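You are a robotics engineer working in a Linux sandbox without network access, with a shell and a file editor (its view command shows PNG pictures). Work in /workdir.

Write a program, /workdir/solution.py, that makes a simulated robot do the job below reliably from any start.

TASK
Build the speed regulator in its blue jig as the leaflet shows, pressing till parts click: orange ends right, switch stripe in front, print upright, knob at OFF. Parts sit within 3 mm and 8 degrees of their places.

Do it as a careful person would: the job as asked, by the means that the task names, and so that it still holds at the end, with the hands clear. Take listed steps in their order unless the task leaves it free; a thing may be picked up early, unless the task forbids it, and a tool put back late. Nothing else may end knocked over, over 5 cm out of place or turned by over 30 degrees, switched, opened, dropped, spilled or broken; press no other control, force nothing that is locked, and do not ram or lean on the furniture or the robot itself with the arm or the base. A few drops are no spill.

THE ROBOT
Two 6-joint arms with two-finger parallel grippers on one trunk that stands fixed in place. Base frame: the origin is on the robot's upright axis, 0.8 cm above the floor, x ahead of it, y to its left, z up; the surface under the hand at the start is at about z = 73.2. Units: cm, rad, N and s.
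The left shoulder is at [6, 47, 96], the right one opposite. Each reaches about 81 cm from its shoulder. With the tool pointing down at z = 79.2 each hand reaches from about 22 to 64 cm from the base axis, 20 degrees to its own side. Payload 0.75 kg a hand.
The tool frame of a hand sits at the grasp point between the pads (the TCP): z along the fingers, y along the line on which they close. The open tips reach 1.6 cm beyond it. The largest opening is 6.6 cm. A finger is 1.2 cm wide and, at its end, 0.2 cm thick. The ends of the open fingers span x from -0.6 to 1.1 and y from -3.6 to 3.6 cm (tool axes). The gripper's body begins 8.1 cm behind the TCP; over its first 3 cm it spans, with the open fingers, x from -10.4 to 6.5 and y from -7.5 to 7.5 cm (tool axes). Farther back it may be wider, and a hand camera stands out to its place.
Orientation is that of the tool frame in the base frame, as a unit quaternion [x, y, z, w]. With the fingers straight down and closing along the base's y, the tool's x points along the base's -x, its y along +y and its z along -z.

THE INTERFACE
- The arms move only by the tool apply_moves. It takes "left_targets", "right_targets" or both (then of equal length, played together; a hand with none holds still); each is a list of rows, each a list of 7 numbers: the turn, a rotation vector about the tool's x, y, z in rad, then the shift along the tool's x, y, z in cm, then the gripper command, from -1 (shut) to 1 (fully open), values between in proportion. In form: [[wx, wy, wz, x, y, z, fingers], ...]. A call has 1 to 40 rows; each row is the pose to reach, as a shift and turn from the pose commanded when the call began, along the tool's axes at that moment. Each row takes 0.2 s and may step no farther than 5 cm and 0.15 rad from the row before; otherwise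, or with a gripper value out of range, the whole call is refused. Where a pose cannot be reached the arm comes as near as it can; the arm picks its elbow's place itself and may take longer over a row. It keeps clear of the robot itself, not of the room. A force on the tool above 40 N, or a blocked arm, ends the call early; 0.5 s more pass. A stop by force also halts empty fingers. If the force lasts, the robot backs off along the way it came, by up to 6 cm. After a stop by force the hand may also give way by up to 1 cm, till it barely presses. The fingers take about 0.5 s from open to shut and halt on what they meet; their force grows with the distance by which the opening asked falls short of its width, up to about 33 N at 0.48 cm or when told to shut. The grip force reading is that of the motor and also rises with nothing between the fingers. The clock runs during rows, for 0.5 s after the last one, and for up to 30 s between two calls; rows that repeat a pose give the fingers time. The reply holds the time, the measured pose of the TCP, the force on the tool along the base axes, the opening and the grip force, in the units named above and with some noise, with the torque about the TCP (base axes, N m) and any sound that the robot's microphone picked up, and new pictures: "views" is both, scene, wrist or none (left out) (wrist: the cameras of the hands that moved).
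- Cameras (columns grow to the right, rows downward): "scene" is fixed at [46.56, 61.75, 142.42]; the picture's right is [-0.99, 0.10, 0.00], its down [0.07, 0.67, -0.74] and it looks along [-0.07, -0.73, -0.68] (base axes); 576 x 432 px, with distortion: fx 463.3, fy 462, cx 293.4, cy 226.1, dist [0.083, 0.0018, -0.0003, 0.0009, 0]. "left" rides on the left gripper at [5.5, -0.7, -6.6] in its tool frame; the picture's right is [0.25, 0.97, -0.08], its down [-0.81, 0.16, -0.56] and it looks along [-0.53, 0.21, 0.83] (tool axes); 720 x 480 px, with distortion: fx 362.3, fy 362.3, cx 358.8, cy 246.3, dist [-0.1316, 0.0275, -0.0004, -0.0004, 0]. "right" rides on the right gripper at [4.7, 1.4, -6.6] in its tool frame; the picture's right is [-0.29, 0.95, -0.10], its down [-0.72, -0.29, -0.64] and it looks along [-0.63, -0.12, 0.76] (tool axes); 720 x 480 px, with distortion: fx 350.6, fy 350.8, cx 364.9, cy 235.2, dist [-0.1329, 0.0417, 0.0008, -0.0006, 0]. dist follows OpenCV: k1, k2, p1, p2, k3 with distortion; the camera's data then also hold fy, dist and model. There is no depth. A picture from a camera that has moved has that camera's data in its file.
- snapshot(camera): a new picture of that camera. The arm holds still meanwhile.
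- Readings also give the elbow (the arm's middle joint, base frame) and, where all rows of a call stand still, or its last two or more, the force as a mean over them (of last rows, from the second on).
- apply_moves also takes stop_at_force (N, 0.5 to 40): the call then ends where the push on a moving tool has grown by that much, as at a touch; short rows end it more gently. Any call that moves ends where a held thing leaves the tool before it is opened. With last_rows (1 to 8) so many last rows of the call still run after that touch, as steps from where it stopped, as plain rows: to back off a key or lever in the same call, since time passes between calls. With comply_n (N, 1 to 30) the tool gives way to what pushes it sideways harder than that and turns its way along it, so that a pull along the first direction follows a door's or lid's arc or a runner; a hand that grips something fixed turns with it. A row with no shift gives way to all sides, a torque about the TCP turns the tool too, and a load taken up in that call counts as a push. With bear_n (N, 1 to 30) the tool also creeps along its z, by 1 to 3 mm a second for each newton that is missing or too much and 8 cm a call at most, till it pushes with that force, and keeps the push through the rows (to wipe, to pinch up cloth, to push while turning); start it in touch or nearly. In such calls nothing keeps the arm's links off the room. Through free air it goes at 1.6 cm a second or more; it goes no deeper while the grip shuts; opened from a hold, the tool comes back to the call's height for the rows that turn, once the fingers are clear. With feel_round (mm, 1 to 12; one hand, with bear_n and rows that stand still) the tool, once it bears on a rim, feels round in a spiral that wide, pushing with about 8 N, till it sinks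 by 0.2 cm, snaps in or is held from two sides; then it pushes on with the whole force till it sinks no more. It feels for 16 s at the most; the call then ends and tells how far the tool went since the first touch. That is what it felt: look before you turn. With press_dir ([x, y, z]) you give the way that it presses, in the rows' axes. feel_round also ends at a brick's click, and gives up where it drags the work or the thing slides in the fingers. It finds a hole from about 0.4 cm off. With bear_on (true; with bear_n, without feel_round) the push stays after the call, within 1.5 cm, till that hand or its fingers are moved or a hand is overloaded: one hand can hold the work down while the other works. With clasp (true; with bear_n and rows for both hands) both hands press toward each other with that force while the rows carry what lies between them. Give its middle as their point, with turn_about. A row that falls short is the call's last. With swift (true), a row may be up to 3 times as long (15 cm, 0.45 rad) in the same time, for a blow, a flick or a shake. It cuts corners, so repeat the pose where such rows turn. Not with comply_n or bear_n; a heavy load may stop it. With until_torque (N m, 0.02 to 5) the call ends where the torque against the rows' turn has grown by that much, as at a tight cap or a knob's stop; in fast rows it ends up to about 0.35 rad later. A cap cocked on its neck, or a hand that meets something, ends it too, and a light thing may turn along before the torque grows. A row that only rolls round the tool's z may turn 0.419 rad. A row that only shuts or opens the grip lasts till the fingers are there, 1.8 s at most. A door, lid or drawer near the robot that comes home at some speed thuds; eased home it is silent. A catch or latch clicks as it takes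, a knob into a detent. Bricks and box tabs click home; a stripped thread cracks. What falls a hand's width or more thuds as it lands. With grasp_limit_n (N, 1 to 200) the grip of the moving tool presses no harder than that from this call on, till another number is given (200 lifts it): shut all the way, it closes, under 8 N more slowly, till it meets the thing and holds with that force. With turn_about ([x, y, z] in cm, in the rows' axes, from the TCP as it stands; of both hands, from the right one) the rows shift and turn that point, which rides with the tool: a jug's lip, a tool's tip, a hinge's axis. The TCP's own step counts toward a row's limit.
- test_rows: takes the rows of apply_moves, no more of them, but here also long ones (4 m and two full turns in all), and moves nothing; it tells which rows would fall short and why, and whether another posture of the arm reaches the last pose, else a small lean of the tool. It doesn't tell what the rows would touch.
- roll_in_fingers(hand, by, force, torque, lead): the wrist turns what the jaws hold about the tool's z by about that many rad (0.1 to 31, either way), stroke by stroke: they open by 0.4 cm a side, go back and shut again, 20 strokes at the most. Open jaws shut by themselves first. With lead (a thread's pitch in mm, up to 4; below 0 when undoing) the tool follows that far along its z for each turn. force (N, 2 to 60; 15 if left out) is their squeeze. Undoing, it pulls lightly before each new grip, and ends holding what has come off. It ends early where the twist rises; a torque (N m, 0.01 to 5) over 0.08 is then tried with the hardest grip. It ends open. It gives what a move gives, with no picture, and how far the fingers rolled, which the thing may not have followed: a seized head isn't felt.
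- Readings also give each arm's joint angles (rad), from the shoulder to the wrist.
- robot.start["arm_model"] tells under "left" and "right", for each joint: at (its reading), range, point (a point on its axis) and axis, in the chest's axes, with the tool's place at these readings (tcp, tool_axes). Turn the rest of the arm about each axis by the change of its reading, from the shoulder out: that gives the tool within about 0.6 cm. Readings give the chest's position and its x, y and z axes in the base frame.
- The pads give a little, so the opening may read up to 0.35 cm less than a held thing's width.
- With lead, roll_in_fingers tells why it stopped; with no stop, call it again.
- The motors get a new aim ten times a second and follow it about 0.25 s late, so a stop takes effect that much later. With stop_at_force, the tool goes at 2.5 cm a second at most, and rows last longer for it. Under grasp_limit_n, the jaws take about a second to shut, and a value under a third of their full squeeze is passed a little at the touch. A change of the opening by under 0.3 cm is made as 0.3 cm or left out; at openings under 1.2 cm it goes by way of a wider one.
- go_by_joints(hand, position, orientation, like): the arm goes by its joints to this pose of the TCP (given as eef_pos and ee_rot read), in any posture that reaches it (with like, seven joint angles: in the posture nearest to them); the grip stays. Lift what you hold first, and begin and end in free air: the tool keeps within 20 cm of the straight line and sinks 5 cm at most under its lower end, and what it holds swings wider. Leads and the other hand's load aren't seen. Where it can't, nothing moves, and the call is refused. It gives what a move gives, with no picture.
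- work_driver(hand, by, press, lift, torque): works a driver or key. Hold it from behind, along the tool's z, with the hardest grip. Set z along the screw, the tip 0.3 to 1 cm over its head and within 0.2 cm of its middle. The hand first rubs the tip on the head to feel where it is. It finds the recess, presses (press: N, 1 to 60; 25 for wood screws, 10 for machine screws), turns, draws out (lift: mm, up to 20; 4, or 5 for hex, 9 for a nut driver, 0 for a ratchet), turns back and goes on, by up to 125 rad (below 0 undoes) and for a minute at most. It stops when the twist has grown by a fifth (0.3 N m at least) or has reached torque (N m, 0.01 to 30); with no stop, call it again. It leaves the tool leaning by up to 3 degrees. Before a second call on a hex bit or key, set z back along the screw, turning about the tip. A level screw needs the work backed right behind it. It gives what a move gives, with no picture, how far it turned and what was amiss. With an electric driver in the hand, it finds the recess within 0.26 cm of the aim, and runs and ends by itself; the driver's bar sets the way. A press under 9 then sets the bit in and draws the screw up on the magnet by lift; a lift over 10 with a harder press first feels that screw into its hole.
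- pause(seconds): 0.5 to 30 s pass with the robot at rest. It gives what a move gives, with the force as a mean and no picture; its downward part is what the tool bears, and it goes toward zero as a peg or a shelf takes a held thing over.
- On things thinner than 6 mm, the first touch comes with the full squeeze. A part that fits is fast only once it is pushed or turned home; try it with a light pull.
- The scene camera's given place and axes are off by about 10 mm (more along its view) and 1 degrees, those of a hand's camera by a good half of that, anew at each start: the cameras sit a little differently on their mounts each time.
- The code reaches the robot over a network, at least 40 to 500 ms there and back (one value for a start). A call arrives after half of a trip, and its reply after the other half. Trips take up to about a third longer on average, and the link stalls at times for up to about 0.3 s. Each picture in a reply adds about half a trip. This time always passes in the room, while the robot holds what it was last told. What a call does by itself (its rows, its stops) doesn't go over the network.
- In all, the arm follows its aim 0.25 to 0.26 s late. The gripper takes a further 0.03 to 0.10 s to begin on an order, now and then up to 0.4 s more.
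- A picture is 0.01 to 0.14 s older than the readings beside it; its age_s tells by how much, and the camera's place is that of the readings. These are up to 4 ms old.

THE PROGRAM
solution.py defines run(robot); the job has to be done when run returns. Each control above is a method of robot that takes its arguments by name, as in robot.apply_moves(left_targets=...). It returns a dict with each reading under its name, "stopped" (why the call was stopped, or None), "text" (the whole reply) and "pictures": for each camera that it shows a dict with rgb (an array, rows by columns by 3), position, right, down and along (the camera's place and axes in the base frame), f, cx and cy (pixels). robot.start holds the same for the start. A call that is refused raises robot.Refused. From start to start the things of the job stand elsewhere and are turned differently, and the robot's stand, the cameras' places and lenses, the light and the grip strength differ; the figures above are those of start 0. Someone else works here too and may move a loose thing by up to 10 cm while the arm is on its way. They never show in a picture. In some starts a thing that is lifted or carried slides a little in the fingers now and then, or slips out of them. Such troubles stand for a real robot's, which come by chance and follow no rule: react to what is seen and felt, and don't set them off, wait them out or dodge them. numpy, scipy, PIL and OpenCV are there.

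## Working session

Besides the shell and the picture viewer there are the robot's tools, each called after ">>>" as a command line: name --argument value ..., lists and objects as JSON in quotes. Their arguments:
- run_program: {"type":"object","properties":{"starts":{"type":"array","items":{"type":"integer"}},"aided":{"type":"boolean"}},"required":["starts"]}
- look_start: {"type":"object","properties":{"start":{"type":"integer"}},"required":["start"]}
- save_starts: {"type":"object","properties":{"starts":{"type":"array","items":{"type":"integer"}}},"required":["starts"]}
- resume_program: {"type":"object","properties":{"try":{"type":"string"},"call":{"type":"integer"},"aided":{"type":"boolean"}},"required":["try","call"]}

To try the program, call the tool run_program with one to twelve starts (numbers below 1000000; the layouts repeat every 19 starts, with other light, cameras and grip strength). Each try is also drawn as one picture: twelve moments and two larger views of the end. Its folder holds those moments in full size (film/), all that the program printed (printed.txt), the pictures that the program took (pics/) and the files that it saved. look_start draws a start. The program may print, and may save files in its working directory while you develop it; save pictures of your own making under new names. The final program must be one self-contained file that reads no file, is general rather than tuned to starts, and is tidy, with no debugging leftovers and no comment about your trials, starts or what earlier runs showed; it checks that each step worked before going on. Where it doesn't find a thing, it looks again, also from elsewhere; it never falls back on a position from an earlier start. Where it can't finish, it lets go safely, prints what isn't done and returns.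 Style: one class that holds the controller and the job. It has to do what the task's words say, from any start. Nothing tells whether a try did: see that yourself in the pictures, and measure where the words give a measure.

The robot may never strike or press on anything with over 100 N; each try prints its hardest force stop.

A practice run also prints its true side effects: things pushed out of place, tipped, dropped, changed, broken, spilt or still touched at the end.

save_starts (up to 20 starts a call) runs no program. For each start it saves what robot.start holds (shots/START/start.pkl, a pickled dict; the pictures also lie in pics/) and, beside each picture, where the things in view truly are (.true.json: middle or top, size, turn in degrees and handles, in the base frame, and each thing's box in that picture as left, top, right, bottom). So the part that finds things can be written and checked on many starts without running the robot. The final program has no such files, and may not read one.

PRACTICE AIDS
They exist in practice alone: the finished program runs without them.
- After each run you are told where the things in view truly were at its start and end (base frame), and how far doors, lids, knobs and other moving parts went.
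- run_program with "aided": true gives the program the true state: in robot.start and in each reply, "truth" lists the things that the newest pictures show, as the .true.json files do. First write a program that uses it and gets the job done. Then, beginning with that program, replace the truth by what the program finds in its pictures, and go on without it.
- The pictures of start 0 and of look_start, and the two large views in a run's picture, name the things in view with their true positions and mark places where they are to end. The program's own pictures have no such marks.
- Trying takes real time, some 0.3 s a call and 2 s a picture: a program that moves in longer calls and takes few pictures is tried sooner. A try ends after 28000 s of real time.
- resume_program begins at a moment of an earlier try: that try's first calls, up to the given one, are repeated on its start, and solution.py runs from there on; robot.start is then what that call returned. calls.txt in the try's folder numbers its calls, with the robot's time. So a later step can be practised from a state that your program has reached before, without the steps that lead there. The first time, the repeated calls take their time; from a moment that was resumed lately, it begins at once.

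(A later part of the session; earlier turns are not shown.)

```bash
cd /workdir && cat src/a_geom.py src/b_solid.py src/d_vision.py src/e_arm.py
```

```text
import itertools
from types import SimpleNamespace as Record

import cv2
import numpy as np
from scipy.spatial.transform import Rotation

# ---------------------------------------------------------------- poses (4 x 4, cm)

UP = np.array([0.0, 0.0, 1.0])


def pose(turn=(0, 0, 0), shift=(0, 0, 0)):
    T = np.eye(4)
    T[:3, :3] = cv2.Rodrigues(np.array(turn, float))[0]
    T[:3, 3] = shift
    return T


def slide(x=0.0, y=0.0, z=0.0):
    return pose(shift=(x, y, z))


def spin(x=0.0, y=0.0, z=0.0):
    return pose(turn=(x, y, z))


def inv(T):
    U = np.eye(4)
    U[:3, :3] = T[:3, :3].T
    U[:3, 3] = -U[:3, :3] @ T[:3, 3]
    return U


def to_pose(six):
    return pose(six[:3], six[3:6])


def to_six(T):
    return np.concatenate([Rotation.from_matrix(T[:3, :3]).as_rotvec(), T[:3, 3]])


def carry(T, points):
    return np.asarray(points, float) @ T[:3, :3].T + T[:3, 3]


def norm(v):
    return np.sqrt(np.sum(np.square(v), axis=-1))


def unit(v):
    return v / np.maximum(norm(v), 1e-12)[..., None]


def yaw_of(T):
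    return np.arctan2(T[1, 0] - T[0, 1], T[0, 0] + T[1, 1])


def tilt_of(T):
    return np.arccos(np.clip(T[2, 2], -1, 1))


def adjoint(T):
    """Maps a small motion in the frame T to the same motion in T's parent frame."""
    A = np.zeros((6, 6))
    A[:3, :3] = A[3:, 3:] = T[:3, :3]
    A[3:, :3] = np.cross(T[:3, 3], T[:3, :3].T).T
    return A


def certainty(turn, shift):
    """Information matrix of a pose known to these standard deviations (rad, cm)."""
    return np.diag(np.concatenate([np.ones(3) * turn, np.ones(3) * shift]) ** -2.0)


# ---------------------------------------------------------------- solids

def loft(rings, colour, rounding=0.0, lines="all"):
    """Convex solid through rings of corners; lines tells which edges to look for: all, rim or none."""
    rings = np.array(rings, float)
    m, n = rings.shape[:2]
    corners = rings.reshape(-1, 3)
    faces = [list(range(n)), list(range((m - 1) * n, m * n))]
    edges = []
    for j, i in itertools.product(range(m), range(n)):
        a, b = j * n + i, j * n + (i + 1) % n
        edges.append((a, b, 2 + a - n if j else 0, 2 + a if j < m - 1 else 1))
        if j < m - 1:
            faces.append([a, b, b + n, a + n])
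            edges.append((b, b + n, 2 + a, 2 + b))
    planes = []
    for face in faces:
        p = corners[face]
        normal = unit(np.cross(p, np.roll(p, -1, 0)).sum(0))
        normal *= np.sign(normal @ (p.mean(0) - corners.mean(0)))
        planes.append([*normal, normal @ p.mean(0)])
    return Record(corners=corners, edges=np.array(edges), planes=np.array(planes),
                  colour=colour, rounding=rounding, lines=lines)


def ring(x, y, half_x, half_y, z):
    return [(x + i * half_x, y + j * half_y, z) for i, j in ((-1, -1), (1, -1), (1, 1), (-1, 1))]


def block(x, y, half_x, half_y, low, high, colour, bevel=(0, 0, 0), **style):
    """A box; bevel cuts (x, y) off its top on the side that the sign names, down to that depth."""
    cut_x, cut_y, depth = bevel
    rings = [ring(x, y, half_x, half_y, low), ring(x, y, half_x, half_y, high - depth)]
    if depth:
        rings.append(ring(x - cut_x / 2, y - cut_y / 2, half_x - abs(cut_x) / 2, half_y - abs(cut_y) / 2, high))
    return loft(rings, colour, **style)


def drum(x, y, profile, colour, sides=24, **style):
    a = np.arange(sides) * 2 * np.pi / sides
    return loft([np.stack([x + r * np.cos(a), y + r * np.sin(a), 0 * a + z], 1) for r, z in profile],
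                colour, **style)


def shape(solids):
    """Joins solids into one rigid shape with common corner, face and edge tables."""
    corner_at = np.cumsum([0] + [len(s.corners) for s in solids])
    face_at = np.cumsum([0] + [len(s.planes) for s in solids])
    lined = [k for k, s in enumerate(solids) if s.lines != "none"]
    return Record(
        solids=solids, corner_at=corner_at, face_at=face_at,
        corners=np.vstack([s.corners for s in solids]),
        planes=np.vstack([s.planes for s in solids]),
        colours=np.vstack([np.tile(s.colour, (len(s.planes), 1)) for s in solids]).astype(float),
        edges=np.vstack([solids[k].edges + np.repeat([corner_at[k], face_at[k]], 2) for k in lined]),
        creases=np.concatenate([np.full(len(solids[k].edges), solids[k].lines == "all") for k in lined]),
        rounding=np.concatenate([np.full(len(solids[k].edges), solids[k].rounding) for k in lined]))


def placed(T, solids):
    """The same solids, moved by T."""
    moved = []
    for s in solids:
        normals = s.planes[:, :3] @ T[:3, :3].T
        planes = np.column_stack([normals, s.planes[:, 3] + normals @ T[:3, 3]])
        moved.append(Record(**{**vars(s), "corners": carry(T, s.corners), "planes": planes}))
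    return moved


# ---------------------------------------------------------------- fitting shapes to pictures

# Log colour as brightness and two hue axes; shading is less certain than hue, so it counts less.
TONE_AXES = np.array([[0.33, 0.34, 0.33], [0.9, -0.9, 0.0], [0.5, 0.5, -1.0]], np.float32)


def tone(rgb):
    return np.log(np.asarray(rgb, np.float32) + 25) @ TONE_AXES.T


def as_view(picture):
    rgb = np.asarray(picture["rgb"])[..., :3].astype(np.float32)
    given = np.eye(4)
    given[:3, :3] = Rotation.from_matrix(
        np.array([picture["right"], picture["down"], picture["along"]]).T).as_matrix()
    given[:3, 3] = picture["position"]
    return Record(rgb=rgb, given=given, blurred={}, size=np.array(rgb.shape[1::-1]),
                  f=np.array([picture["f"], picture.get("fy", picture["f"])]),
                  centre=np.array([picture["cx"], picture["cy"]]) + PIXEL_SHIFT,
                  dist=np.array(picture.get("dist", np.zeros(5)), float))


def blurred(view, sigma):
    if sigma not in view.blurred:
        view.blurred[sigma] = cv2.GaussianBlur(view.rgb, (0, 0), sigma)
    return view.blurred[sigma]


def pixels(view, rays):
    """Pixels of rays (x / z, y / z in the camera's frame)."""
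    k1, k2, p1, p2, k3 = view.dist
    x, y = rays[..., 0], rays[..., 1]
    r = np.minimum(x * x + y * y, 3.0)
    return np.stack([x * k + 2 * p1 * x * y + p2 * (r + 2 * x * x),
                     y * k + p1 * (r + 2 * y * y) + 2 * p2 * x * y], -1) * view.f + view.centre


def rays_at(view, uv):
    uv = np.asarray(uv, float)
    rays = (uv - view.centre) / view.f
    for _ in range(12):
        rays = rays + (uv - pixels(view, rays)) / view.f
    return rays


def rays_to(points):
    return points[..., :2] / np.maximum(points[..., 2:], 0.05)


def in_picture(view, rays, margin=3):
    uv = pixels(view, rays)
    return ((uv > margin) & (uv < view.size - 1 - margin)).all(-1)


def colours_at(view, rays, sigma=0.5):
    uv = pixels(view, rays).astype(np.float32)
    flat = uv.reshape(len(uv), -1, 2)
    return cv2.remap(blurred(view, sigma), flat, None, cv2.INTER_LINEAR,
                     borderMode=cv2.BORDER_REPLICATE).reshape(*uv.shape[:-1], 3)


def cast(rays, bodies):
    """The first body and face that each ray meets; bodies are (shape, pose in the camera)."""
    depth = np.full(len(rays), np.inf)
    owner, face = np.full(len(rays), -1), np.zeros(len(rays), int)
    x, y = rays.T
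    lines = np.stack([x, y, np.ones(len(rays))])
    for b, (form, T) in enumerate(bodies):
        normals = form.planes[:, :3] @ T[:3, :3].T
        offsets = form.planes[:, 3] + normals @ T[:3, 3]
        seen = rays_to(carry(T, form.corners))
        low = np.minimum.reduceat(seen, form.corner_at[:-1])
        high = np.maximum.reduceat(seen, form.corner_at[:-1])
        near = (x >= low[:, :1]) & (x <= high[:, :1]) & (y >= low[:, 1:]) & (y <= high[:, 1:])
        for k in np.flatnonzero(near.any(1)):
            i = np.flatnonzero(near[k])
            own = slice(form.face_at[k], form.face_at[k + 1])
            slope = normals[own] @ lines[:, i] + 1e-15
            t = offsets[own, None] / slope
            entries = np.where(slope < 0, t, -np.inf)
            enter = entries.max(0)
            hit = (enter < np.where(slope > 0, t, np.inf).min(0)) & (enter > 0) & (enter < depth[i])
            i = i[hit]
            depth[i], owner[i], face[i] = enter[hit], b, own.start + entries[:, hit].argmax(0)
    return owner, face


def shades(owner, face, bodies, up, ground):
    """Expected colour of what rays meet: faces look the darker the less they face upward."""
    colour = np.tile(np.array(ground, float), (len(owner), 1))
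    for b, (form, T) in enumerate(bodies):
        f = face[owner == b]
        lit = 0.66 + 0.34 * np.maximum(form.planes[f, :3] @ (T[:3, :3].T @ up), -0.3)
        colour[owner == b] = form.colours[f] * lit[:, None]
    return colour


def outline(view, form, T, others=(), spacing=3.0, most=900):
    """Points on the visible edges of a shape, with the colour step expected across each."""
    f = view.f[0]
    eye = inv(T)[:3, 3]
    normals = form.planes[:, :3]
    facing = normals @ eye > form.planes[:, 3]
    a, b, left, right = form.edges.T
    creased = form.creases & ((normals[left] * normals[right]).sum(1) < 0.88)
    rim = facing[left] != facing[right]
    ahead = carry(T, form.corners)
    seen = rays_to(ahead)
    length = norm(seen[a] - seen[b]) * f * (rim | (creased & facing[left]))
    length *= np.minimum(ahead[a, 2], ahead[b, 2]) > 0.5
    total = np.cumsum(length)
    spacing = max(spacing, total[-1] / (2 * most))
    marks = np.arange(spacing / 2, total[-1], spacing)
    e = np.searchsorted(total, marks)
    back = (total[e] - marks) / length[e]
    za, zb = ahead[a[e], 2], ahead[b[e], 2]
    back = back * zb / (back * zb + (1 - back) * za)
    span = form.corners[b[e]] - form.corners[a[e]]
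    points = form.corners[b[e]] - back[:, None] * span
    sheer = unit(np.cross(points - eye, span))
    across = unit((sheer @ T[:3, :3].T)[:, :2])
    rays = rays_to(carry(T, points))
    bodies = [(form, T), *others]
    probes = np.array([-0.3, 0.3, -1.3, 1.3, -4.0, 4.0]) / f
    owner, face = cast((rays + probes[:, None, None] * across).reshape(-1, 2), bodies)
    tones = tone(shades(owner, face, bodies, view.up, TABLE)).reshape(6, -1, 3)
    owner, face = owner.reshape(6, -1), face.reshape(6, -1)
    step = (tones[1] + 2 * tones[3] - tones[0] - 2 * tones[2]) / 3
    own = (owner[:2] == 0) & ((face[:2] == left[e]) | (face[:2] == right[e]))
    wide = (face[0] == face[4]) & (face[1] == face[5])
    vague = own.all(0) & wide & (norm(step) < 0.15)
    grazed = ((owner[4] > 0) & (owner[4] != owner[0])) | ((owner[5] > 0) & (owner[5] != owner[1]))
    keep = own.any(0) & ~grazed & (vague | (norm(step) >= 0.15)) & in_picture(view, rays)
    step[vague] = (0.2, 0, 0)
    corner = normals[left[e]] + normals[right[e]]
    out = np.where(rim[e, None], sheer * np.sign((sheer * corner).sum(1))[:, None], unit(corner))
    points = points + form.rounding[e, None] * (out - corner)
    return Record(points=points[keep], across=across[keep], step=step[keep], vague=vague[keep],
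                  edge=e[keep], back=back[keep], bend=(out - corner)[keep], spacing=spacing,
                  wide=(owner[4] != owner[5])[keep] | wide[keep])


def likeness(seen, step, vague):
    """How well colour steps that are seen agree with the expected ones, from 0 to 1."""
    size = norm(step)[:, None]
    along = np.einsum("nkc,nc->nk", seen, step) / size
    along = np.where(vague[:, None], np.abs(along), np.maximum(along, 0))
    return (along / (norm(seen) + 0.02)) ** 3 * np.minimum(along / (0.4 * size), 1)


def edge_offsets(view, line, rays, reach):
    """For each outline point: how far (px) the best matching edge lies across it, and how good it is."""
    pitch = 0.5 if reach <= 4 else 1.0 if reach <= 10 else 2.0
    half = int(reach / pitch) + 3
    t = np.arange(-half, half + 1) * pitch
    along = line.across[:, ::-1] * (1, -1)
    grid = (t[:, None, None] * line.across[:, None, None]
            + np.array([-1.2, 0, 1.2])[:, None] * along[:, None, None])
    rgb = colours_at(view, rays[:, None, None] + grid / view.f[0], pitch).mean(2)
    tones = tone(rgb)
    wide = np.pad(tones, ((0, 0), (1, 1), (0, 0)), "edge")
    quality = likeness(wide[:, 6:] - wide[:, :-6], line.step, line.vague)[:, 1:-1]
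    slope = norm(rgb[:, 4:] - rgb[:, :-4])
    before, here, after = slope[:, :-2], slope[:, 1:-1], slope[:, 2:]
    quality = quality * ((here >= before) & (here > after))
    t = t[3:-3]
    best = (quality * np.sqrt(here) * np.exp(-(t / reach) ** 2)).argmax(1)
    i = np.arange(len(rays)), best
    nudge = 0.5 * (after[i] - before[i]) / np.maximum(2 * here[i] - before[i] - after[i], 1e-6)
    return t[best] + np.clip(nudge, -0.5, 0.5) * pitch, quality[i]


def edge_errors(view, line, T, targets):
    """Distances (px) of outline points from their edges, and their change with a motion of the shape."""
    ahead = carry(T, line.points)
    rays = rays_to(ahead)
    pull = np.column_stack([line.across, -(line.across * rays).sum(1)]) * view.f[0] / ahead[:, 2:]
    pull = pull @ T[:3, :3]
    return ((rays - targets) * line.across).sum(1) * view.f[0], np.hstack([np.cross(line.points, pull), pull])


def refine(view, form, T, prior, others=(), reaches=(8, 5, 3, 2, 2), anchor=None):
    """Fits a shape's pose in the camera to the picture's edges, starting from T.

    prior is the information matrix of the belief that the pose is anchor (T if left out).
    The result holds the pose, the picture's own information and the share of edges found."""
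    anchor = T if anchor is None else anchor
    fit = Record(T=T, info=np.zeros((6, 6)), push=np.zeros(6), score=0.0, length=0.0)
    line = drawn = None
    for reach in reaches:
        if line is None or np.abs(rays_to(carry(T, line.points)) - drawn).max() * view.f[0] > 1.5:
            line = outline(view, form, T, others, most=900 if reach <= 4 else 400)
            drawn = rays_to(carry(T, line.points))
        if len(line.points) < 8:
            return Record(T=T, info=np.zeros((6, 6)), push=np.zeros(6), score=0.0, length=0.0)
        rays = rays_to(carry(T, line.points))
        offsets, quality = edge_offsets(view, line, rays, reach)
        targets = rays + offsets[:, None] * line.across / view.f[0]
        trust = quality / (0.25 + 0.06 * np.bincount(line.edge)[line.edge]) * np.where(line.vague, 0.15, 1)
        for width in np.maximum(reach * np.array([0.8, 0.5, 0.3, 0.25]), 0.9):
            errors, J = edge_errors(view, line, T, targets)
            weights = trust / (1 + (errors / width) ** 2) ** 2 / width ** 2
            fit.info, fit.push = J.T @ (weights[:, None] * J), J.T @ (weights * errors)
            change = -np.linalg.solve(fit.info + prior, fit.push + prior @ to_six(inv(anchor) @ T))
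            T = T @ to_pose(change)
            fit.push = fit.push + fit.info @ change
        found = np.minimum(quality * 1.5, 1) * np.exp(-(errors / 1.5) ** 2)
        fit.T, fit.length, fit.line, fit.targets, fit.weights = T, len(found) * line.spacing, line, targets, weights
        fit.score = float(np.average(found, weights=np.minimum(norm(line.step), 0.6)))
    return fit


def shifts(view, form, T, reach, others=(), count=2):
    """The best few placements of a shape within reach (px) of T in the picture, as (score, pose)."""
    line = outline(view, form, T, others, most=160)
    if len(line.points) < 8:
        return []
    extent = np.ptp(rays_to(carry(T, line.points)), axis=0).max() * view.f[0]
    pitch = 1.0 if extent < 40 and reach < 15 else 2.0 if extent < 130 and reach < 50 else 4.0
    ticks = np.arange(-int(reach / pitch), int(reach / pitch) + 1) * pitch / view.f[0]
    moves = np.stack(np.meshgrid(ticks, ticks), -1).reshape(-1, 2)
    rays = rays_to(carry(T, line.points))[:, None] + moves
    side = line.across[:, None] * (0.5 + pitch) / view.f[0]
    seen = tone(colours_at(view, rays + side, pitch / 2)) - tone(colours_at(view, rays - side, pitch / 2))
    scores = np.average(likeness(seen, line.step, line.vague), axis=0,
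                        weights=np.minimum(norm(line.step), 0.6) * (0.3 + line.wide))
    table = scores.reshape(len(ticks), -1)
    peaks = np.flatnonzero(table == cv2.dilate(table, np.ones((5, 5))))
    depth = carry(T, line.points)[:, 2].mean()
    return [(scores[k], slide(*moves[k] * depth) @ T) for k in peaks[np.argsort(-scores[peaks])[:count]]]


# ---------------------------------------------------------------- arm geometry

JOINTS = [0, 1, 3, 4, 5, 6]             # the readings list a seventh joint that is fixed
LINK_MASSES = np.array([0.0, 0.79, 0.32, 0.41, 0.12, 0.6])


def arm_geometry(start, hand):
    model = start["arm_model"][hand]
    points = np.array(model["point"]) + (0, 0, round(start["chest position"][2], 1))
    low, high = np.array(model["range"])[JOINTS].T
    return Record(shoulder=points[1], side=np.sign(model["axis"][0][2]), low=low, high=high,
                  upper=np.hypot(30, 6), crook=np.arctan2(6, 30), fore=30.0,
                  hand=norm(np.subtract(model["tcp"], model["point"][5])))


def forward(geo, q):
    """The tool's pose, and a point on and the direction of each joint's axis."""
    s = geo.side
    links = (geo.shoulder, (0, 0, 0), (0, 0, geo.upper), (geo.fore, 0, 0), (0, 0, 0), (0, 0, 0))
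    turns = (s * q[0], q[1] + geo.crook, q[2] - geo.crook - np.pi / 2, s * q[3], q[4], s * q[5])
    R, at = np.eye(3), np.zeros(3)
    points, axes = np.zeros((6, 3)), np.zeros((6, 3))
    for j, (k, sign) in enumerate(((2, s), (1, 1), (1, 1), (0, s), (1, 1), (0, s))):
        points[j] = at = at + R @ links[j]
        axes[j] = sign * R[:, k]
        u, v, c, d = (k + 1) % 3, (k + 2) % 3, np.cos(turns[j]), np.sin(turns[j])
        R[:, u], R[:, v] = c * R[:, u] + d * R[:, v], c * R[:, v] - d * R[:, u]
    T = np.eye(4)
    T[:3] = np.column_stack([-R[:, 2], R[:, 1], R[:, 0], at + geo.hand * R[:, 0]])
    return T, points, axes


def backward(geo, T):
    """Joint angles for one tool pose or a stack of them (elbow up, wrist bent down)."""
    s = geo.side
    x, y, z = (T[..., :3, k] for k in range(3))
    wrist = T[..., :3, 3] - geo.hand * z - geo.shoulder
    d = np.clip(norm(wrist), 5, geo.upper + geo.fore)
    heading = np.arctan2(wrist[..., 1], wrist[..., 0])
    slant = np.arctan2(norm(wrist[..., :2]), wrist[..., 2])
    upper = slant - np.arccos(np.clip((geo.upper ** 2 + d * d - geo.fore ** 2) / (2 * geo.upper * d), -1, 1))
    fore = slant + np.arccos(np.clip((geo.fore ** 2 + d * d - geo.upper ** 2) / (2 * geo.fore * d), -1, 1))
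    e1 = np.stack([np.sin(fore) * np.cos(heading), np.sin(fore) * np.sin(heading), np.cos(fore)], -1)
    e2 = np.stack([-np.sin(heading), np.cos(heading), 0 * heading], -1)
    e3 = np.cross(e1, e2)
    return np.stack([s * heading, upper - geo.crook, fore - upper + geo.crook,
                     s * np.arctan2((z * e2).sum(-1), -(z * e3).sum(-1)),
                     np.arccos(np.clip((z * e1).sum(-1), -1, 1)),
                     s * np.arctan2((y * e1).sum(-1), -(x * e1).sum(-1))], -1)


def weight_torques(T, points, axes):
    """Torque (N m) that the arm's own weight puts on each joint."""
    centres = np.array([points[0], 0.33 * points[1] + 0.67 * points[2], 0.65 * points[2] + 0.35 * points[3],
                        0.17 * points[2] + 0.83 * points[3], *carry(T, [(0, 0, -15.3), (-1, 0, -9)])])
    moments = np.cumsum((LINK_MASSES[:, None] * centres)[::-1], 0)[::-1]
    moments -= np.cumsum(LINK_MASSES[::-1])[::-1, None] * points
    return -0.0981 * (axes[:, 0] * moments[:, 1] - axes[:, 1] * moments[:, 0])


def read_joints(geo, reply, hand):
    """Joint angles, sharpened beyond their rounding by the readings of the tool and the elbow."""
    q = np.array(reply[hand + "_joint angles"])[JOINTS]
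    T, points, axes = forward(geo, q)
    turn = Rotation.from_quat(reply[hand + "_ee_rot"]) * Rotation.from_matrix(T[:3, :3].T)
    elbow = np.cross(axes, points[2] - points).T * (1, 1, 0, 0, 0, 0)
    A = np.vstack([np.eye(6) / 1e-3, np.cross(axes, T[:3, 3] - points).T / 0.005, elbow / 0.012, axes.T / 7e-4])
    b = np.concatenate([np.zeros(6), (reply[hand + "_eef_pos"] - T[:3, 3]) / 0.005,
                        (reply[hand + "_elbow"] - points[2]) / 0.012, turn.as_rotvec() / 7e-4])
    return q + np.linalg.lstsq(A, b, rcond=None)[0]
```

```bash
cd /workdir && cat dev/mod.py dev/par.json dev/eng.py dev/lg.py dev/ctl0.py dev/laytab.py dev/lay.py
```

```text
from eng import *
DARK=(58,58,66); ORANGE=(235,130,65); WHITE=(225,225,225); JIGB=(60,115,185); GREEN=(65,140,85); GREY=(130,135,155); BRASS=(170,140,55); STEEL=(160,175,170)
COL=dict(yellow=(225,195,55),red=(195,60,70),blue=(45,95,195))
def fingers(w):
    S=[]
    for s in(-1,1):
        def rg(z):
            k=(1.6-z)/4; y=w/2+0.01
            return [(.82+k*.8,s*(y+k*.389),z),(.82+k*.8,s*(y+.16+k*1.747),z),(-.187-k*1.422,s*(y+.16+k*1.747),z),(-.187-k*1.422,s*(y+k*.389),z)]
        S.append(loft([rg(-6),rg(1.6)],(45,45,45),lines='rim'))
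        S.append(block(0,s*(w/2+3.6),1.8,1.9,-7,-3.0,(45,45,45),lines='none'))
    return shape(S)
def calib(v):
    prior=certainty(0.006,0.4); form=fingers(v.width); T0=inv(v.mount)
    C=sorted([c for dz in np.arange(-1.5,1.51,.3) for c in shifts(v,form,slide(z=dz)@T0,60,count=1)],key=lambda c:-c[0])[:2]
    return max([refine(v,form,T,prior,reaches=(14,8,5,3,2),anchor=T0) for _,T in C],key=lambda f:f.score)
def jig(p):
    S=[block(0,0,p.hx,p.hy,-p.th,0,JIGB,rounding=p.r),block(p.ox,0,p.ohx,p.ohy,0,.02,ORANGE)]
    for i in(-1,1):
        S.append(block(i*p.ex,0,p.t,p.ehy,0,p.h,WHITE,(-i*p.b,0,p.bh)))
        for j in(-1,1):
            S.append(block(i*p.sx,j*p.sy,p.shx,p.t,0,p.h,WHITE,(0,-j*p.b,p.bh)))
            S+=placed(slide(i*p.bx,j*p.by)@spin(z=p.ba),[drum(0,0,[(p.br,0),(p.br,p.bz)],STEEL,6,lines='none')])
    return shape(S)
def back(p):
    S=[block(0,0,p.hx,p.hy,0,p.fl,DARK,lines='rim')]
    for i in(-1,1):
        S.append(block(i*(p.hx+p.ix)/2,0,(p.hx-p.ix)/2,p.hy,p.fl,p.h,DARK))
        S.append(block(0,i*(p.hy+p.iy)/2,p.ix,(p.hy-p.iy)/2,p.fl,p.h,DARK))
        S.append(block(i*p.ex,0,p.et,p.ehy,p.h,p.th,ORANGE if i>0 else DARK,(i*p.eb,0,p.bh)))
        for j in(-1,1): S.append(block(i*p.sx,j*p.sy,p.shx,p.st,p.h,p.th,DARK,(0,j*p.sb,p.bh)))
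    S.append(block(p.ox,0,p.ohx,p.ehy,p.h,p.h+.02,ORANGE))
    for x in(p.p1,p.p2): S.append(drum(x,p.py,[(p.pr,p.fl),(p.pr,p.ph-.12),(p.pr/2,p.ph)],WHITE,12,lines='rim'))
    return shape(S)
def board(p):
    S=[block(0,0,p.hx,p.hy,0,p.th,GREEN),block(p.tx,p.ty,p.thx,p.thy,p.th,p.tz,ORANGE,rounding=p.tr)]
    for x in(-3,1.2): S.append(drum(x,p.py,[(p.pr,p.th),(p.pr,p.th+.002)],(50,60,60),12))
    for j in(-1,1): S.append(drum(p.tx,p.ty+j*.55,[(.3,p.tz),(.3,p.tz+.12)],STEEL,6,lines='none'))
    for x,hx,c in((p.xy,.35,COL['yellow']),(p.xr,.45,COL['red']),(p.xs,1.,WHITE),(p.xb,.55,COL['blue'])):
        for i in(-1,1):
            S.append(block(x+i*(hx+p.gap+p.t),p.y,p.t,1+p.gap+2*p.t,p.th,p.h,c,(-i*p.b,0,p.bh)))
            S.append(block(x,p.y+i*(1+p.gap+p.t),hx+p.gap,p.t,p.th,p.h,c,(0,-i*p.b,p.bh)))
    return shape(S)
def cover(p):
    return shape([block(0,0,p.hx,p.hy,0,p.h,WHITE),drum(p.x,p.y,[(p.r,p.h),(p.r,p.h+.005)],(40,45,45),20)])
def cap(c): return lambda p: shape([block(0,0,p.hx,p.hy,0,p.h,COL[c],rounding=p.r)])
def switch(p):
    return shape([block(0,0,p.hx,p.hx,0,p.h,GREY,rounding=p.r),block(0,p.sy,p.shx,p.shy,p.h,p.h+p.st,WHITE),drum(0,0,[(p.br,p.h),(p.br,p.bz)],BRASS,16),drum(0,0,[(p.sr,p.bz),(p.sr,p.sz-p.c),(p.sr-p.cr,p.sz)],STEEL,16,lines='rim')])
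def knob(p):
    return shape([drum(0,0,[(p.r,0),(p.r,p.h-p.c),(p.r-p.c,p.h)],DARK,48),block(p.x,0,p.hx,p.hy,p.h,p.h+.02,WHITE)])
M={'jig':(jig,dict(hx=8.,hy=4.5,th=.8,r=.1,ox=6.9,ohx=.6,ohy=1.2,ex=5.5,t=.25,ehy=2.,h=.7,b=.12,bh=.15,sx=3.8,sy=3.1,shx=.8,bx=7.1,by=3.6,br=.45,bz=.25,ba=0.)),
'backplate':(back,dict(hx=5.2,hy=2.8,fl=.4,h=1.,ix=4.55,iy=2.25,ex=4.7,et=.14,ehy=1.6,th=1.5,sx=3.6,sy=2.36,shx=.7,st=.1,ox=5.,ohx=.17,p1=-3.,p2=1.2,py=1.7,pr=.2,ph=1.,eb=.15,sb=.15,bh=.2)),
'board':(board,dict(hx=4.45,hy=2.15,th=.2,tx=3.8,ty=0.,thx=.55,thy=1.2,tz=1.7,tr=.1,xy=-3.75,xr=-2.35,xs=0.,xb=2.25,y=0.,gap=.08,t=.08,h=.65,b=.05,bh=.08,py=1.73,pr=.28)),
'cover':(cover,dict(hx=5.2,hy=2.8,h=2.4,x=0.,y=0.,r=.6)),
'yellow':(cap('yellow'),dict(hx=.35,hy=1.,h=1.5,r=.08)),'red':(cap('red'),dict(hx=.45,hy=1.,h=1.7,r=.08)),'blue':(cap('blue'),dict(hx=.55,hy=1.,h=1.9,r=.08)),
'switch':(switch,dict(hx=1.,h=1.5,r=.08,sy=-.72,shx=.75,shy=.2,st=.02,br=.48,bz=2.,sr=.3,sz=4.,c=.15,cr=.1)),
'knob':(knob,dict(r=1.4,h=1.7,c=.06,x=-.8,hx=.58,hy=.14))}
import os
if os.path.exists('par.json'):
    for k,p in json.load(open('par.json')).items(): M[k][1].update(p)
def savepar(): json.dump({k:v[1] for k,v in M.items()},open('par.json','w'))
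exec(open('laytab.py').read())
RUNS=['005_start1','005_start2','005_start16','005_start9','005_start12']
def handeye(run):
    f=f'he_{run}.npy'
    if not os.path.exists(f):
        F=[calib(mkview(c)) for c in pics(run)[::6] if c['rep'][c['hand']+'_grip_width']>6]; np.save(f,max(F,key=lambda f:f.score).T)
    return np.load(f)
def getobs(name,init=False):
    obs=[]; form=M[name][0](Record(**M[name][1])); f=f'pose_{name}.pkl'
    old=pickle.load(open(f,'rb')) if os.path.exists(f) and not init else None
    for run in RUNS:
        F=handeye(run); L=LAY[int(run.split('start')[1])%19]
        for c in pics(run,name):
            v=mkview(c); t=tr(c,name)
            if name=='jig': j=L['jig']; W=slide(j[0],j[1],j[2]+.3)@spin(z=np.radians(j[3]))
            elif t: W=slide(*t['centre'][:2],t['foot_top_z'][0])@spin(z=np.radians(t['yaw']))
            else: continue
            T0=F@inv(v.tool)@W; oth=[(fingers(v.width),F)]; prior=certainty(.08,1.5)
            if old: T=old[len(obs)]
            else:
                C=sorted([c for dz in (-1,-.5,0,.5,1) for a in (-.05,0,.05) for c in shifts(v,form,slide(z=dz)@T0@spin(z=a),70,oth,count=1)],key=lambda c:-c[0])[:3]
                T=max([refine(v,form,T,prior,oth,reaches=(14,8,5,3,2)[(name in('yellow','red','blue','switch')):],anchor=T0) for _,T in C],key=lambda f:f.score).T
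            obs.append(Record(view=v,T=T,prior=prior,anchor=T0,others=oth,run=run,W=W,F=F))
    return obs
def saveobs(name,obs): pickle.dump([o.T for o in obs],open(f'pose_{name}.pkl','wb'))
def show(name,obs,idx,size=500):
    form=M[name][0](Record(**M[name][1])); return [draw(obs[k].view,[(form,obs[k].T)],size,others=obs[k].others) for k in idx]
{"jig": {"hx": 8, "hy": 4.600803033666758, "th": 1.0178310924326026, "r": 0.2037518200635165, "ox": 7.004824665126307, "ohx": 0.6085695259335424, "ohy": 1.2156644343228684, "ex": 5.553799120755542, "t": 0.3062976858276167, "ehy": 2.008202830479111, "h": 0.6943159395296755, "b": 0.14968477307602013, "bh": 0.23180386361076757, "sx": 4.0017057785764445, "sy": 3.15491122462825, "shx": 0.8071977855475458, "bx": 7.1, "by": 3.6, "br": 0.45, "bz": 0.25, "ba": 0.0}, "backplate": {"hx": 5.2, "hy": 2.7955803623255115, "fl": 0.5791118566197301, "h": 1.044088335246376, "ix": 4.582480297507343, "iy": 2.278314147780338, "ex": 4.720512768441393, "et": 0.14314778354825577, "ehy": 1.6114351721011924, "th": 1.5604539247202132, "sx": 3.4106907014234307, "sy": 2.373765463507477, "shx": 0.6991214087095137, "st": 0.09702150115823571, "ox": 5.056218133965352, "ohx": 0.1274219783846852, "p1": -3.0064367851143707, "p2": 1.203346174790007, "py": 1.729200289911749, "pr": 0.1949438588286336, "ph": 1.278171892711787, "eb": 0.13667497629493983, "sb": 0.12, "bh": 0.26863756804685696}, "board": {"hx": 4.45, "hy": 2.1523383146989477, "th": 0.204497314787168, "tx": 3.801235679001537, "ty": 0.0022251808394191555, "thx": 0.4989429068013501, "thy": 1.0973153437252707, "tz": 1.7857791985874187, "tr": 0.08058036656138923, "xy": -3.6979419756445675, "xr": -2.2987981091527483, "xs": 0.001970870982284787, "xb": 2.200367398254313, "y": 0.0022387935643268576, "gap": 0.03841913839697686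, "t": 0.08453926705020844, "h": 0.6033443736395033, "b": 0.07165691771406832, "bh": 0.14487622230588298, "py": 1.7201783337782246, "pr": 0.25886857565120025}, "cover": {"hx": 5.2, "hy": 2.8026259789998442, "h": 2.359392763276119, "x": 0.0010114415153068981, "y": 0.0013940655397000467, "r": 0.6070741942417364}, "yellow": {"hx": 0.34686237662544955, "hy": 1.0, "h": 1.5142019092249968, "r": 0.04761395950625985}, "red": {"hx": 0.4479168087223302, "hy": 1.0, "h": 1.7205084634306278, "r": 0.08143937435781737}, "blue": {"hx": 0.5518936282005171, "hy": 1.0, "h": 1.9125108732846343, "r": 0.07797140100995496}, "switch": {"hx": 1.0, "h": 1.633914869378924, "r": 0.16807989607697457, "sy": -0.7631287925912519, "shx": 0.6871879600903589, "shy": 0.1811940333961326, "st": 0.022555228249471867, "br": 0.4929712707380926, "bz": 2.197934818502719, "sr": 0.283545603758757, "sz": 4.002970146253942, "c": 0.17585954147151361, "cr": 0.059694376135455016}, "knob": {"r": 1.4, "h": 1.7000824282903864, "c": 0.001040267162645786, "x": -0.8262250629269642, "hx": 0.627461289588189, "hy": 0.14716459945296265}}import sys,pickle,json,time
for f in ['a_geom','b_solid','d_vision','e_arm']: exec(open(f'/workdir/src/{f}.py').read())
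PIXEL_SHIFT=0.0
TABLE=(105,165,145)
from lg import pics,mont,tr
np.set_printoptions(precision=3,suppress=True,linewidth=170)
def mkview(c):
    v=as_view(c); v.up=v.given[2,:3].copy()
    if 'rep' in c and c['hand']!='scene':
        r=c['rep']; h=c['hand']; v.tool=pose(Rotation.from_quat(r[h+'_ee_rot']).as_rotvec(),r[h+'_eef_pos']); v.width=r[h+'_grip_width']; v.mount=inv(v.tool)@v.given; v.hand=h; v.rep=r
    return v
def draw(v,items,sc=2,box=None,others=()):
    pts=[]
    for form,T in items:
        l=outline(v,form,T,others,spacing=3,most=3000); pts.append(pixels(v,rays_to(carry(T,l.points))))
    P=np.vstack(pts)
    if box is None:
        lo=np.maximum(P.min(0)-12,0).astype(int); hi=np.minimum(P.max(0)+12,v.size).astype(int)
    else: lo,hi=np.array(box[:2]),np.array(box[2:])
    if sc>20: sc=sc/max(hi-lo)
    im=cv2.resize(v.rgb[lo[1]:hi[1],lo[0]:hi[0]],None,fx=sc,fy=sc,interpolation=cv2.INTER_CUBIC)
    im=np.ascontiguousarray((255*(im.clip(0,255)/255)**.75).astype('uint8'))
    for k,P in enumerate(pts):
        for p in P: cv2.circle(im,tuple(int(x) for x in ((p-lo+.5)*sc-.5)*16),14,[(255,0,255),(255,255,0),(0,255,255)][k%3],-1,cv2.LINE_AA,4)
    return im
def bundle(make,par,free,obs,iters=6,sig=0.3,reaches=(3,2),verbose=True):
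    """obs: list of Record(view,T,prior,anchor,others,arg). Fits shape parameters."""
    p0=dict(par)
    for it in range(iters):
        H=np.eye(len(free))/sig**2; g=H@np.array([par[k]-p0[k] for k in free]); cache={}
        for o in obs:
            key=getattr(o,'arg',None)
            if key not in cache:
                mk=(lambda p:make(Record(**p))) if key is None else (lambda p:make(Record(**p),key))
                cache[key]=(mk(par),[mk({**par,k:par[k]+1e-4}) for k in free])
            form,dforms=cache[key]
            f=refine(o.view,form,o.T,o.prior,o.others,reaches,o.anchor); o.T=f.T; o.fit=f
            if f.score<0.35: continue
            l=f.line; err,J=edge_errors(o.view,l,f.T,f.targets); w=f.weights
            def pts(s): E=s.edges[l.edge]; return s.corners[E[:,1]]*(1-l.back[:,None])+s.corners[E[:,0]]*l.back[:,None]+s.rounding[l.edge,None]*l.bend
            b0=pts(form); K=np.array([((pts(s)-b0)/1e-4*J[:,3:]).sum(1) for s in dforms]).T
            A=np.linalg.inv(J.T@(w[:,None]*J)+o.prior); Bm=K.T@(w[:,None]*J)
            H+=K.T@(w[:,None]*K)-Bm@A@Bm.T; g+=K.T@(w*err)-Bm@A@(J.T@(w*err)+o.prior@to_six(inv(o.anchor)@f.T))
        d=-np.linalg.solve(H,g)
        for k,x in zip(free,d): par[k]=float(par[k]+x)
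    sd=np.sqrt(np.diag(np.linalg.inv(H)))
    if verbose:
        print(' '.join('%s=%.3f(%.3f)'%(k,par[k],s) for k,s in zip(free,sd))); print('scores',np.round([o.fit.score for o in obs],2))
    return par
import pickle,numpy as np,cv2
def pics(run,tag=None):
    L=pickle.load(open(f'/workdir/runs/{run}/log.pkl','rb')); o=[]
    for e in L[1:]:
        for h,c in e['rep']['pictures'].items():
            if c['rgb'].ndim<3 and (tag is None or tag in e['tag']): c['rgb']=cv2.imdecode(c['rgb'],1)
            if tag is None or tag in e['tag']: o.append(dict(c,hand=h,rep=e['rep'],tag=e['tag'],cmd=e['cmd']))
    return o
def mont(ims,cols,out='/tmp/m.png',sc=1):
    ims=[cv2.resize(i,None,fx=sc,fy=sc,interpolation=cv2.INTER_CUBIC if sc>1 else cv2.INTER_AREA) for i in ims]
    w=max(i.shape[1] for i in ims); h=max(i.shape[0] for i in ims)
    m=np.zeros((h*((len(ims)+cols-1)//cols),w*cols,3),'uint8')
    for k,i in enumerate(ims): m[h*(k//cols):h*(k//cols)+i.shape[0],w*(k%cols):w*(k%cols)+i.shape[1]]=i
    cv2.imwrite(out,m[...,::-1])
def proj(c,P):
    P=np.array(P,float)-c['position']; x,y,w=P@c['right'],P@c['down'],P@c['along']; x=x/w;y=y/w; r=x*x+y*y; k=1+c['dist'][0]*r+c['dist'][1]*r*r
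    return np.stack([c['f']*x*k+c['cx'],c['fy']*y*k+c['cy']],-1)
def crop(c,uv,w,h=None):
    h=h or w
    return cv2.getRectSubPix(c['rgb'],(w,h),(float(round(uv[0]))+.5,float(round(uv[1]))+.5))
def tr(c,n):
    for t in c['rep']['truth']:
        if n in t['name']: return t
import pickle
np.set_printoptions(precision=2,suppress=True,linewidth=170)
class C:
    def __init__(s,robot,h):
        s.r=robot; s.h=h; s.geo=arm_geometry(robot.start,h); s.q=read_joints(s.geo,robot.start,h); s.c=s.q.copy()
        s.band=np.array([[-3,-36,-6,-3,-7,-3],[3,8,9,2,1,3]])*1e-3; s.log=[]
    def rows(s,Q,tag=''):
        T0=inv(forward(s.geo,s.c)[0]); rows=[[*map(float,to_six(T0@forward(s.geo,q)[0])),0.] for q in Q]
        rep=s.r.apply_moves(**{s.h+'_targets':rows}); q=read_joints(s.geo,rep,s.h); s.c=np.array(Q[-1]); d=q-s.q; s.q=q
        s.log.append((tag,s.c,q,rep[s.h+'_force']))
        return d
    def step(s,goal,n=1,mask=np.ones(6),hold=0,tag='',learn=.3):
        dq=goal-s.q; go=(np.abs(dq)>.001)&(np.array(mask)>0); j=np.arange(6); side=(dq>0).astype(int)
        lead=np.where(go,s.band[side,j],s.c-s.q); dq=dq*go
        end=s.q+dq+lead
        # a joint that is already asked this far and sticks gets a little more
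        stuck=go&((end-s.c)*np.sign(dq)<.0015); end=np.where(stuck,s.c+np.sign(dq)*.0015,end)
        d=s.rows([end-dq*(1-min(k,n)/n) for k in range(1,n+1+hold)],tag)
        m=go&(d*np.sign(dq)>.002); s.band[side[m],j[m]]+=learn*((s.c-s.q)[m]-s.band[side[m],j[m]])
    def T(s): return forward(s.geo,s.q)[0]@slide(z=2.5)
LAY= [{'regulator backplate': [60.2, 21.3, 75.2, 80.0], 'circuit board': [56.5, -15.7, 74.1, -116.0], 'yellow capacitor': [34.0, -6.1, 74.0, -88.0], 'red capacitor': [38.5, -13.0, 74.1, 60.0], 'blue capacitor': [46.4, -32.3, 74.2, -65.0], 'rotary switch': [37.7, -20.7, 75.2, -95.0], 'regulator cover': [40.8, 21.1, 74.4, 73.0], 'regulator knob': [48.1, -10.0, 74.1, -79.0], 'regulator leaflet': [78.6, -6.3, 86.5, -104.0], 'jig': [53.2, 1.7, 73.7, -93]}, {'regulator backplate': [41.4, 36.6, 75.4, -94.0], 'circuit board': [53.1, 34.5, 76.7, -86.0], 'yellow capacitor': [46.0, -1.6, 75.3, -95.0], 'red capacitor': [60.1, -13.2, 75.4, 111.0], 'blue capacitor': [44.4, -7.1, 75.5, 98.0], 'rotary switch': [56.4, -16.6, 76.6, -32.0], 'regulator cover': [55.2, -4.0, 75.8, -92.0], 'regulator knob': [37.7, -4.3, 75.4, -75.0], 'regulator leaflet': [79.2, 11.3, 87.8, -100.0], 'jig': [52.0, 13.9, 75.1, -81]}, {'regulator backplate': [52.5, 37.7, 75.0, 93.0], 'circuit board': [58.8, -1.3, 73.9, -72.0], 'yellow capacitor': [37.2, 3.6, 73.8, 73.0], 'red capacitor': [42.5, 10.0, 73.9, 119.0], 'blue capacitor': [57.4, -11.1, 74.0, -65.0], 'rotary switch': [52.9, -15.5, 75.0, -104.0], 'regulator cover': [36.4, 28.6, 74.2, 60.0], 'regulator knob': [65.0, -18.2, 73.9, -88.0], 'regulator leaflet': [76.6, 28.2, 86.3, -79.0], 'jig': [50.9, 15.0, 73.5, -77]}, {'regulator backplate': [33.9, 15.1, 74.8, -67.0], 'circuit board': [58.1, 29.3, 75.9, -99.0], 'yellow capacitor': [36.9, -9.1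, 74.8, 116.0], 'red capacitor': [42.6, -10.1, 74.9, 90.0], 'blue capacitor': [43.5, 0.4, 75.0, -61.0], 'rotary switch': [37.9, -14.0, 76.0, -57.0], 'regulator cover': [57.5, -10.5, 75.2, -87.0], 'regulator knob': [67.9, -18.8, 74.9, -72.0], 'jig': [52.2, 9.8, 74.5, -86]}, {'regulator backplate': [39.7, 19.0, 74.0, -60.0], 'circuit board': [60.2, 22.8, 75.3, -91.0], 'yellow capacitor': [48.3, -8.5, 73.9, -125.0], 'red capacitor': [65.8, -16.6, 74.0, 84.0], 'blue capacitor': [32.6, -11.8, 74.1, -120.0], 'rotary switch': [51.6, -26.7, 75.2, -100.0], 'regulator cover': [55.4, -12.5, 74.4, -96.0], 'regulator knob': [40.6, -11.4, 74.0, -65.0], 'jig': [53.7, 4.6, 73.7, -92]}, {'regulator backplate': [53.4, 35.2, 75.5, 108.0], 'circuit board': [44.7, 37.7, 74.4, 102.0], 'yellow capacitor': [37.7, 7.0, 74.3, -100.0], 'red capacitor': [57.3, -12.2, 74.4, 102.0], 'blue capacitor': [35.1, -4.4, 74.5, -83.0], 'rotary switch': [47.8, -18.0, 75.5, -70.0], 'regulator cover': [53.5, -2.4, 74.7, -76.0], 'regulator knob': [43.7, 6.2, 74.4, -87.0], 'regulator leaflet': [74.8, 20.8, 86.8, -92.0], 'jig': [50.3, 13.9, 74.0, -81]}, {'regulator backplate': [41.3, 25.7, 75.2, -63.0], 'circuit board': [60.7, 21.1, 76.5, -100.0], 'yellow capacitor': [40.0, -10.9, 75.1, 58.0], 'red capacitor': [43.1, -15.9, 75.2, 122.0], 'blue capacitor': [35.9, -9.5, 75.3, -119.0], 'rotary switch': [43.2, -28.0, 76.4, -69.0], 'regulator cover': [54.0, -15.3, 75.6, -74.0], 'regulator knob': [66.8, -30.7, 75.2, -97.0], 'jig': [51.5, 3.7, 74.9, -93]}, {'regulator backplate': [64.0, 11.6, 76.8, -90.0], 'circuit board': [47.9, 10.5, 75.8, -74.0], 'yellow capacitor': [37.9, -22.9, 75.7, 60.0], 'red capacitor': [48.8, -36.6, 75.8, -136.0], 'blue capacitor': [51.9, -18.0, 75.9, -68.0], 'rotary switch': [34.8, -34.9, 76.9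, -83.0], 'regulator cover': [62.4, -25.5, 76.1, -113.0], 'regulator knob': [42.9, -22.4, 75.8, -111.0], 'jig': [51.5, -10.7, 75.4, -104]}, {'regulator backplate': [65.4, 14.5, 76.6, -105.0], 'circuit board': [47.7, 19.3, 75.4, -121.0], 'yellow capacitor': [37.4, -3.9, 75.3, -141.0], 'red capacitor': [52.9, -31.2, 75.4, -96.0], 'blue capacitor': [51.2, -38.1, 75.5, 96.0], 'rotary switch': [38.1, -21.7, 76.5, -86.0], 'regulator cover': [54.7, -23.6, 75.7, -105.0], 'regulator knob': [41.9, -12.5, 75.4, -92.0], 'jig': [52.2, -8.2, 75.0, -98]}, {'regulator backplate': [36.7, 12.0, 74.6, -83.0], 'circuit board': [53.3, 25.4, 75.9, -82.0], 'yellow capacitor': [39.2, 4.7, 74.5, -80.0], 'red capacitor': [34.7, -12.6, 74.6, -65.0], 'blue capacitor': [36.2, -16.9, 74.7, -102.0], 'rotary switch': [41.3, -16.4, 75.8, -96.0], 'regulator cover': [60.7, -12.2, 75.0, -78.0], 'regulator knob': [50.1, -19.7, 74.6, -74.0], 'jig': [49.1, 4.6, 74.3, -83]}, {'regulator backplate': [40.5, 19.0, 74.7, -53.0], 'circuit board': [57.2, 27.5, 76.0, -87.0], 'yellow capacitor': [46.6, -4.5, 74.7, -60.0], 'red capacitor': [46.6, -18.9, 74.8, 89.0], 'blue capacitor': [45.8, -12.9, 74.9, 116.0], 'rotary switch': [43.9, -28.0, 75.9, -73.0], 'regulator cover': [57.3, -13.5, 75.1, -67.0], 'regulator knob': [69.1, -17.6, 74.8, -57.0], 'jig': [51.7, 7.9, 74.4, -86]}, {'regulator backplate': [43.3, 11.3, 75.7, -69.0], 'circuit board': [60.2, 22.9, 77.0, -91.0], 'yellow capacitor': [35.3, 1.3, 75.6, -67.0], 'red capacitor': [57.6, -30.0, 75.7, 59.0], 'blue capacitor': [48.0, -21.2, 75.8, -75.0], 'rotary switch': [42.7, -23.2, 76.9, -58.0], 'regulator cover': [61.2, -13.6, 76.1, -105.0], 'regulator knob': [51.9, -19.1, 75.7, -145.0], 'jig': [54.0, 5.4, 75.4, -90]}, {'regulator backplate': [62.0, 15.5, 75.5, -116.0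], 'circuit board': [64.6, -18.9, 74.4, -108.0], 'yellow capacitor': [45.2, -23.1, 74.2, -107.0], 'red capacitor': [38.9, -17.6, 74.3, 111.0], 'blue capacitor': [52.1, -18.0, 74.4, 115.0], 'rotary switch': [46.2, -31.5, 75.5, -105.0], 'regulator cover': [49.2, 16.7, 74.7, -107.0], 'regulator knob': [57.6, -37.5, 74.3, -99.0], 'jig': [55.9, -7.4, 74.0, -101]}, {'regulator backplate': [59.7, 22.8, 76.4, -85.0], 'circuit board': [54.8, -21.4, 75.4, 101.0], 'yellow capacitor': [35.8, -0.1, 75.3, -80.0], 'red capacitor': [37.2, -24.1, 75.4, -124.0], 'blue capacitor': [38.9, -6.9, 75.5, -130.0], 'rotary switch': [47.6, -25.7, 76.5, -108.0], 'regulator cover': [44.2, 22.4, 75.7, 82.0], 'regulator knob': [42.3, -30.3, 75.4, -115.0], 'jig': [52.0, 1.9, 75.0, -95]}, {'regulator backplate': [66.0, 11.3, 76.9, 61.0], 'circuit board': [55.8, 17.8, 75.8, 123.0], 'yellow capacitor': [37.7, -10.5, 75.7, -65.0], 'red capacitor': [58.6, -35.1, 75.8, -66.0], 'blue capacitor': [44.9, -12.8, 75.9, -77.0], 'rotary switch': [51.4, -22.3, 76.9, -57.0], 'regulator cover': [59.5, -24.4, 76.1, -102.0], 'regulator knob': [34.8, -21.9, 75.8, -58.0], 'jig': [52.1, -7.9, 75.4, -101]}, {'regulator backplate': [55.3, -30.1, 75.4, 98.0], 'circuit board': [63.1, 13.1, 76.7, -101.0], 'yellow capacitor': [31.4, -4.8, 75.4, -120.0], 'red capacitor': [38.4, -18.9, 75.5, -109.0], 'blue capacitor': [48.0, -30.9, 75.6, 78.0], 'rotary switch': [37.8, -31.4, 76.6, -121.0], 'regulator cover': [41.0, 5.4, 75.8, 90.0], 'regulator knob': [38.6, -24.9, 75.5, -120.0], 'jig': [54.1, -7.5, 75.1, -101]}, {'regulator backplate': [50.1, -27.0, 75.4, -101.0], 'circuit board': [63.4, 11.9, 76.5, -111.0], 'yellow capacitor': [43.7, -8.3, 75.4, -95.0], 'red capacitor': [44.5, -35.3, 75.5, 81.0], 'blue capacitor': [57.2, -29.6, 75.6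, -94.0], 'rotary switch': [33.8, -36.7, 76.6, -138.0], 'regulator cover': [47.3, 8.6, 75.8, -136.0], 'regulator knob': [37.5, -10.5, 75.5, -82.0], 'jig': [52.2, -6.5, 75.1, -103]}, {'regulator backplate': [57.8, 29.4, 75.5, 82.0], 'circuit board': [64.4, -5.6, 74.4, 68.0], 'yellow capacitor': [44.2, -7.3, 74.2, -123.0], 'red capacitor': [60.3, -14.2, 74.3, 75.0], 'blue capacitor': [59.1, -24.6, 74.4, 97.0], 'rotary switch': [41.2, -21.2, 75.5, -65.0], 'regulator cover': [38.2, 25.2, 74.7, -72.0], 'regulator knob': [36.6, 1.4, 74.3, -77.0], 'jig': [51.2, 10.8, 74.0, -84]}, {'regulator backplate': [58.3, 27.1, 75.4, 102.0], 'circuit board': [63.2, -14.0, 74.3, -104.0], 'yellow capacitor': [36.4, -1.2, 74.2, 116.0], 'red capacitor': [44.9, -9.1, 74.3, 94.0], 'blue capacitor': [51.5, -22.7, 74.4, -80.0], 'rotary switch': [45.5, -25.1, 75.4, -102.0], 'regulator cover': [41.1, 15.2, 74.6, 72.0], 'regulator knob': [59.1, -25.0, 74.3, -113.0], 'jig': [54.1, 5.5, 73.9, -90]}]
import json,pickle,sys,numpy as np,cv2
def truth(i):
    d={}
    for c in ['scene','left','right']:
        for t in json.load(open(f'/workdir/shots/{i}/pics/000_{c}.true.json'))['things']:
            d[t['name']]=t
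    return d
if __name__=='__main__':
  for i in map(int,sys.argv[1:]):
    d=truth(i)
    print(i,i%19,' | '.join('%s %.0f,%.0f,%.1f y%.0f%s'%(n.replace('regulator ','').replace(' capacitor','').replace('circuit ','').replace('rotary ','')[:2],*t['centre'][:2],t['foot_top_z'][0],t['yaw'],' T%s'%t['tilt'] if t['tilt'] else '') for n,t in d.items()))
```

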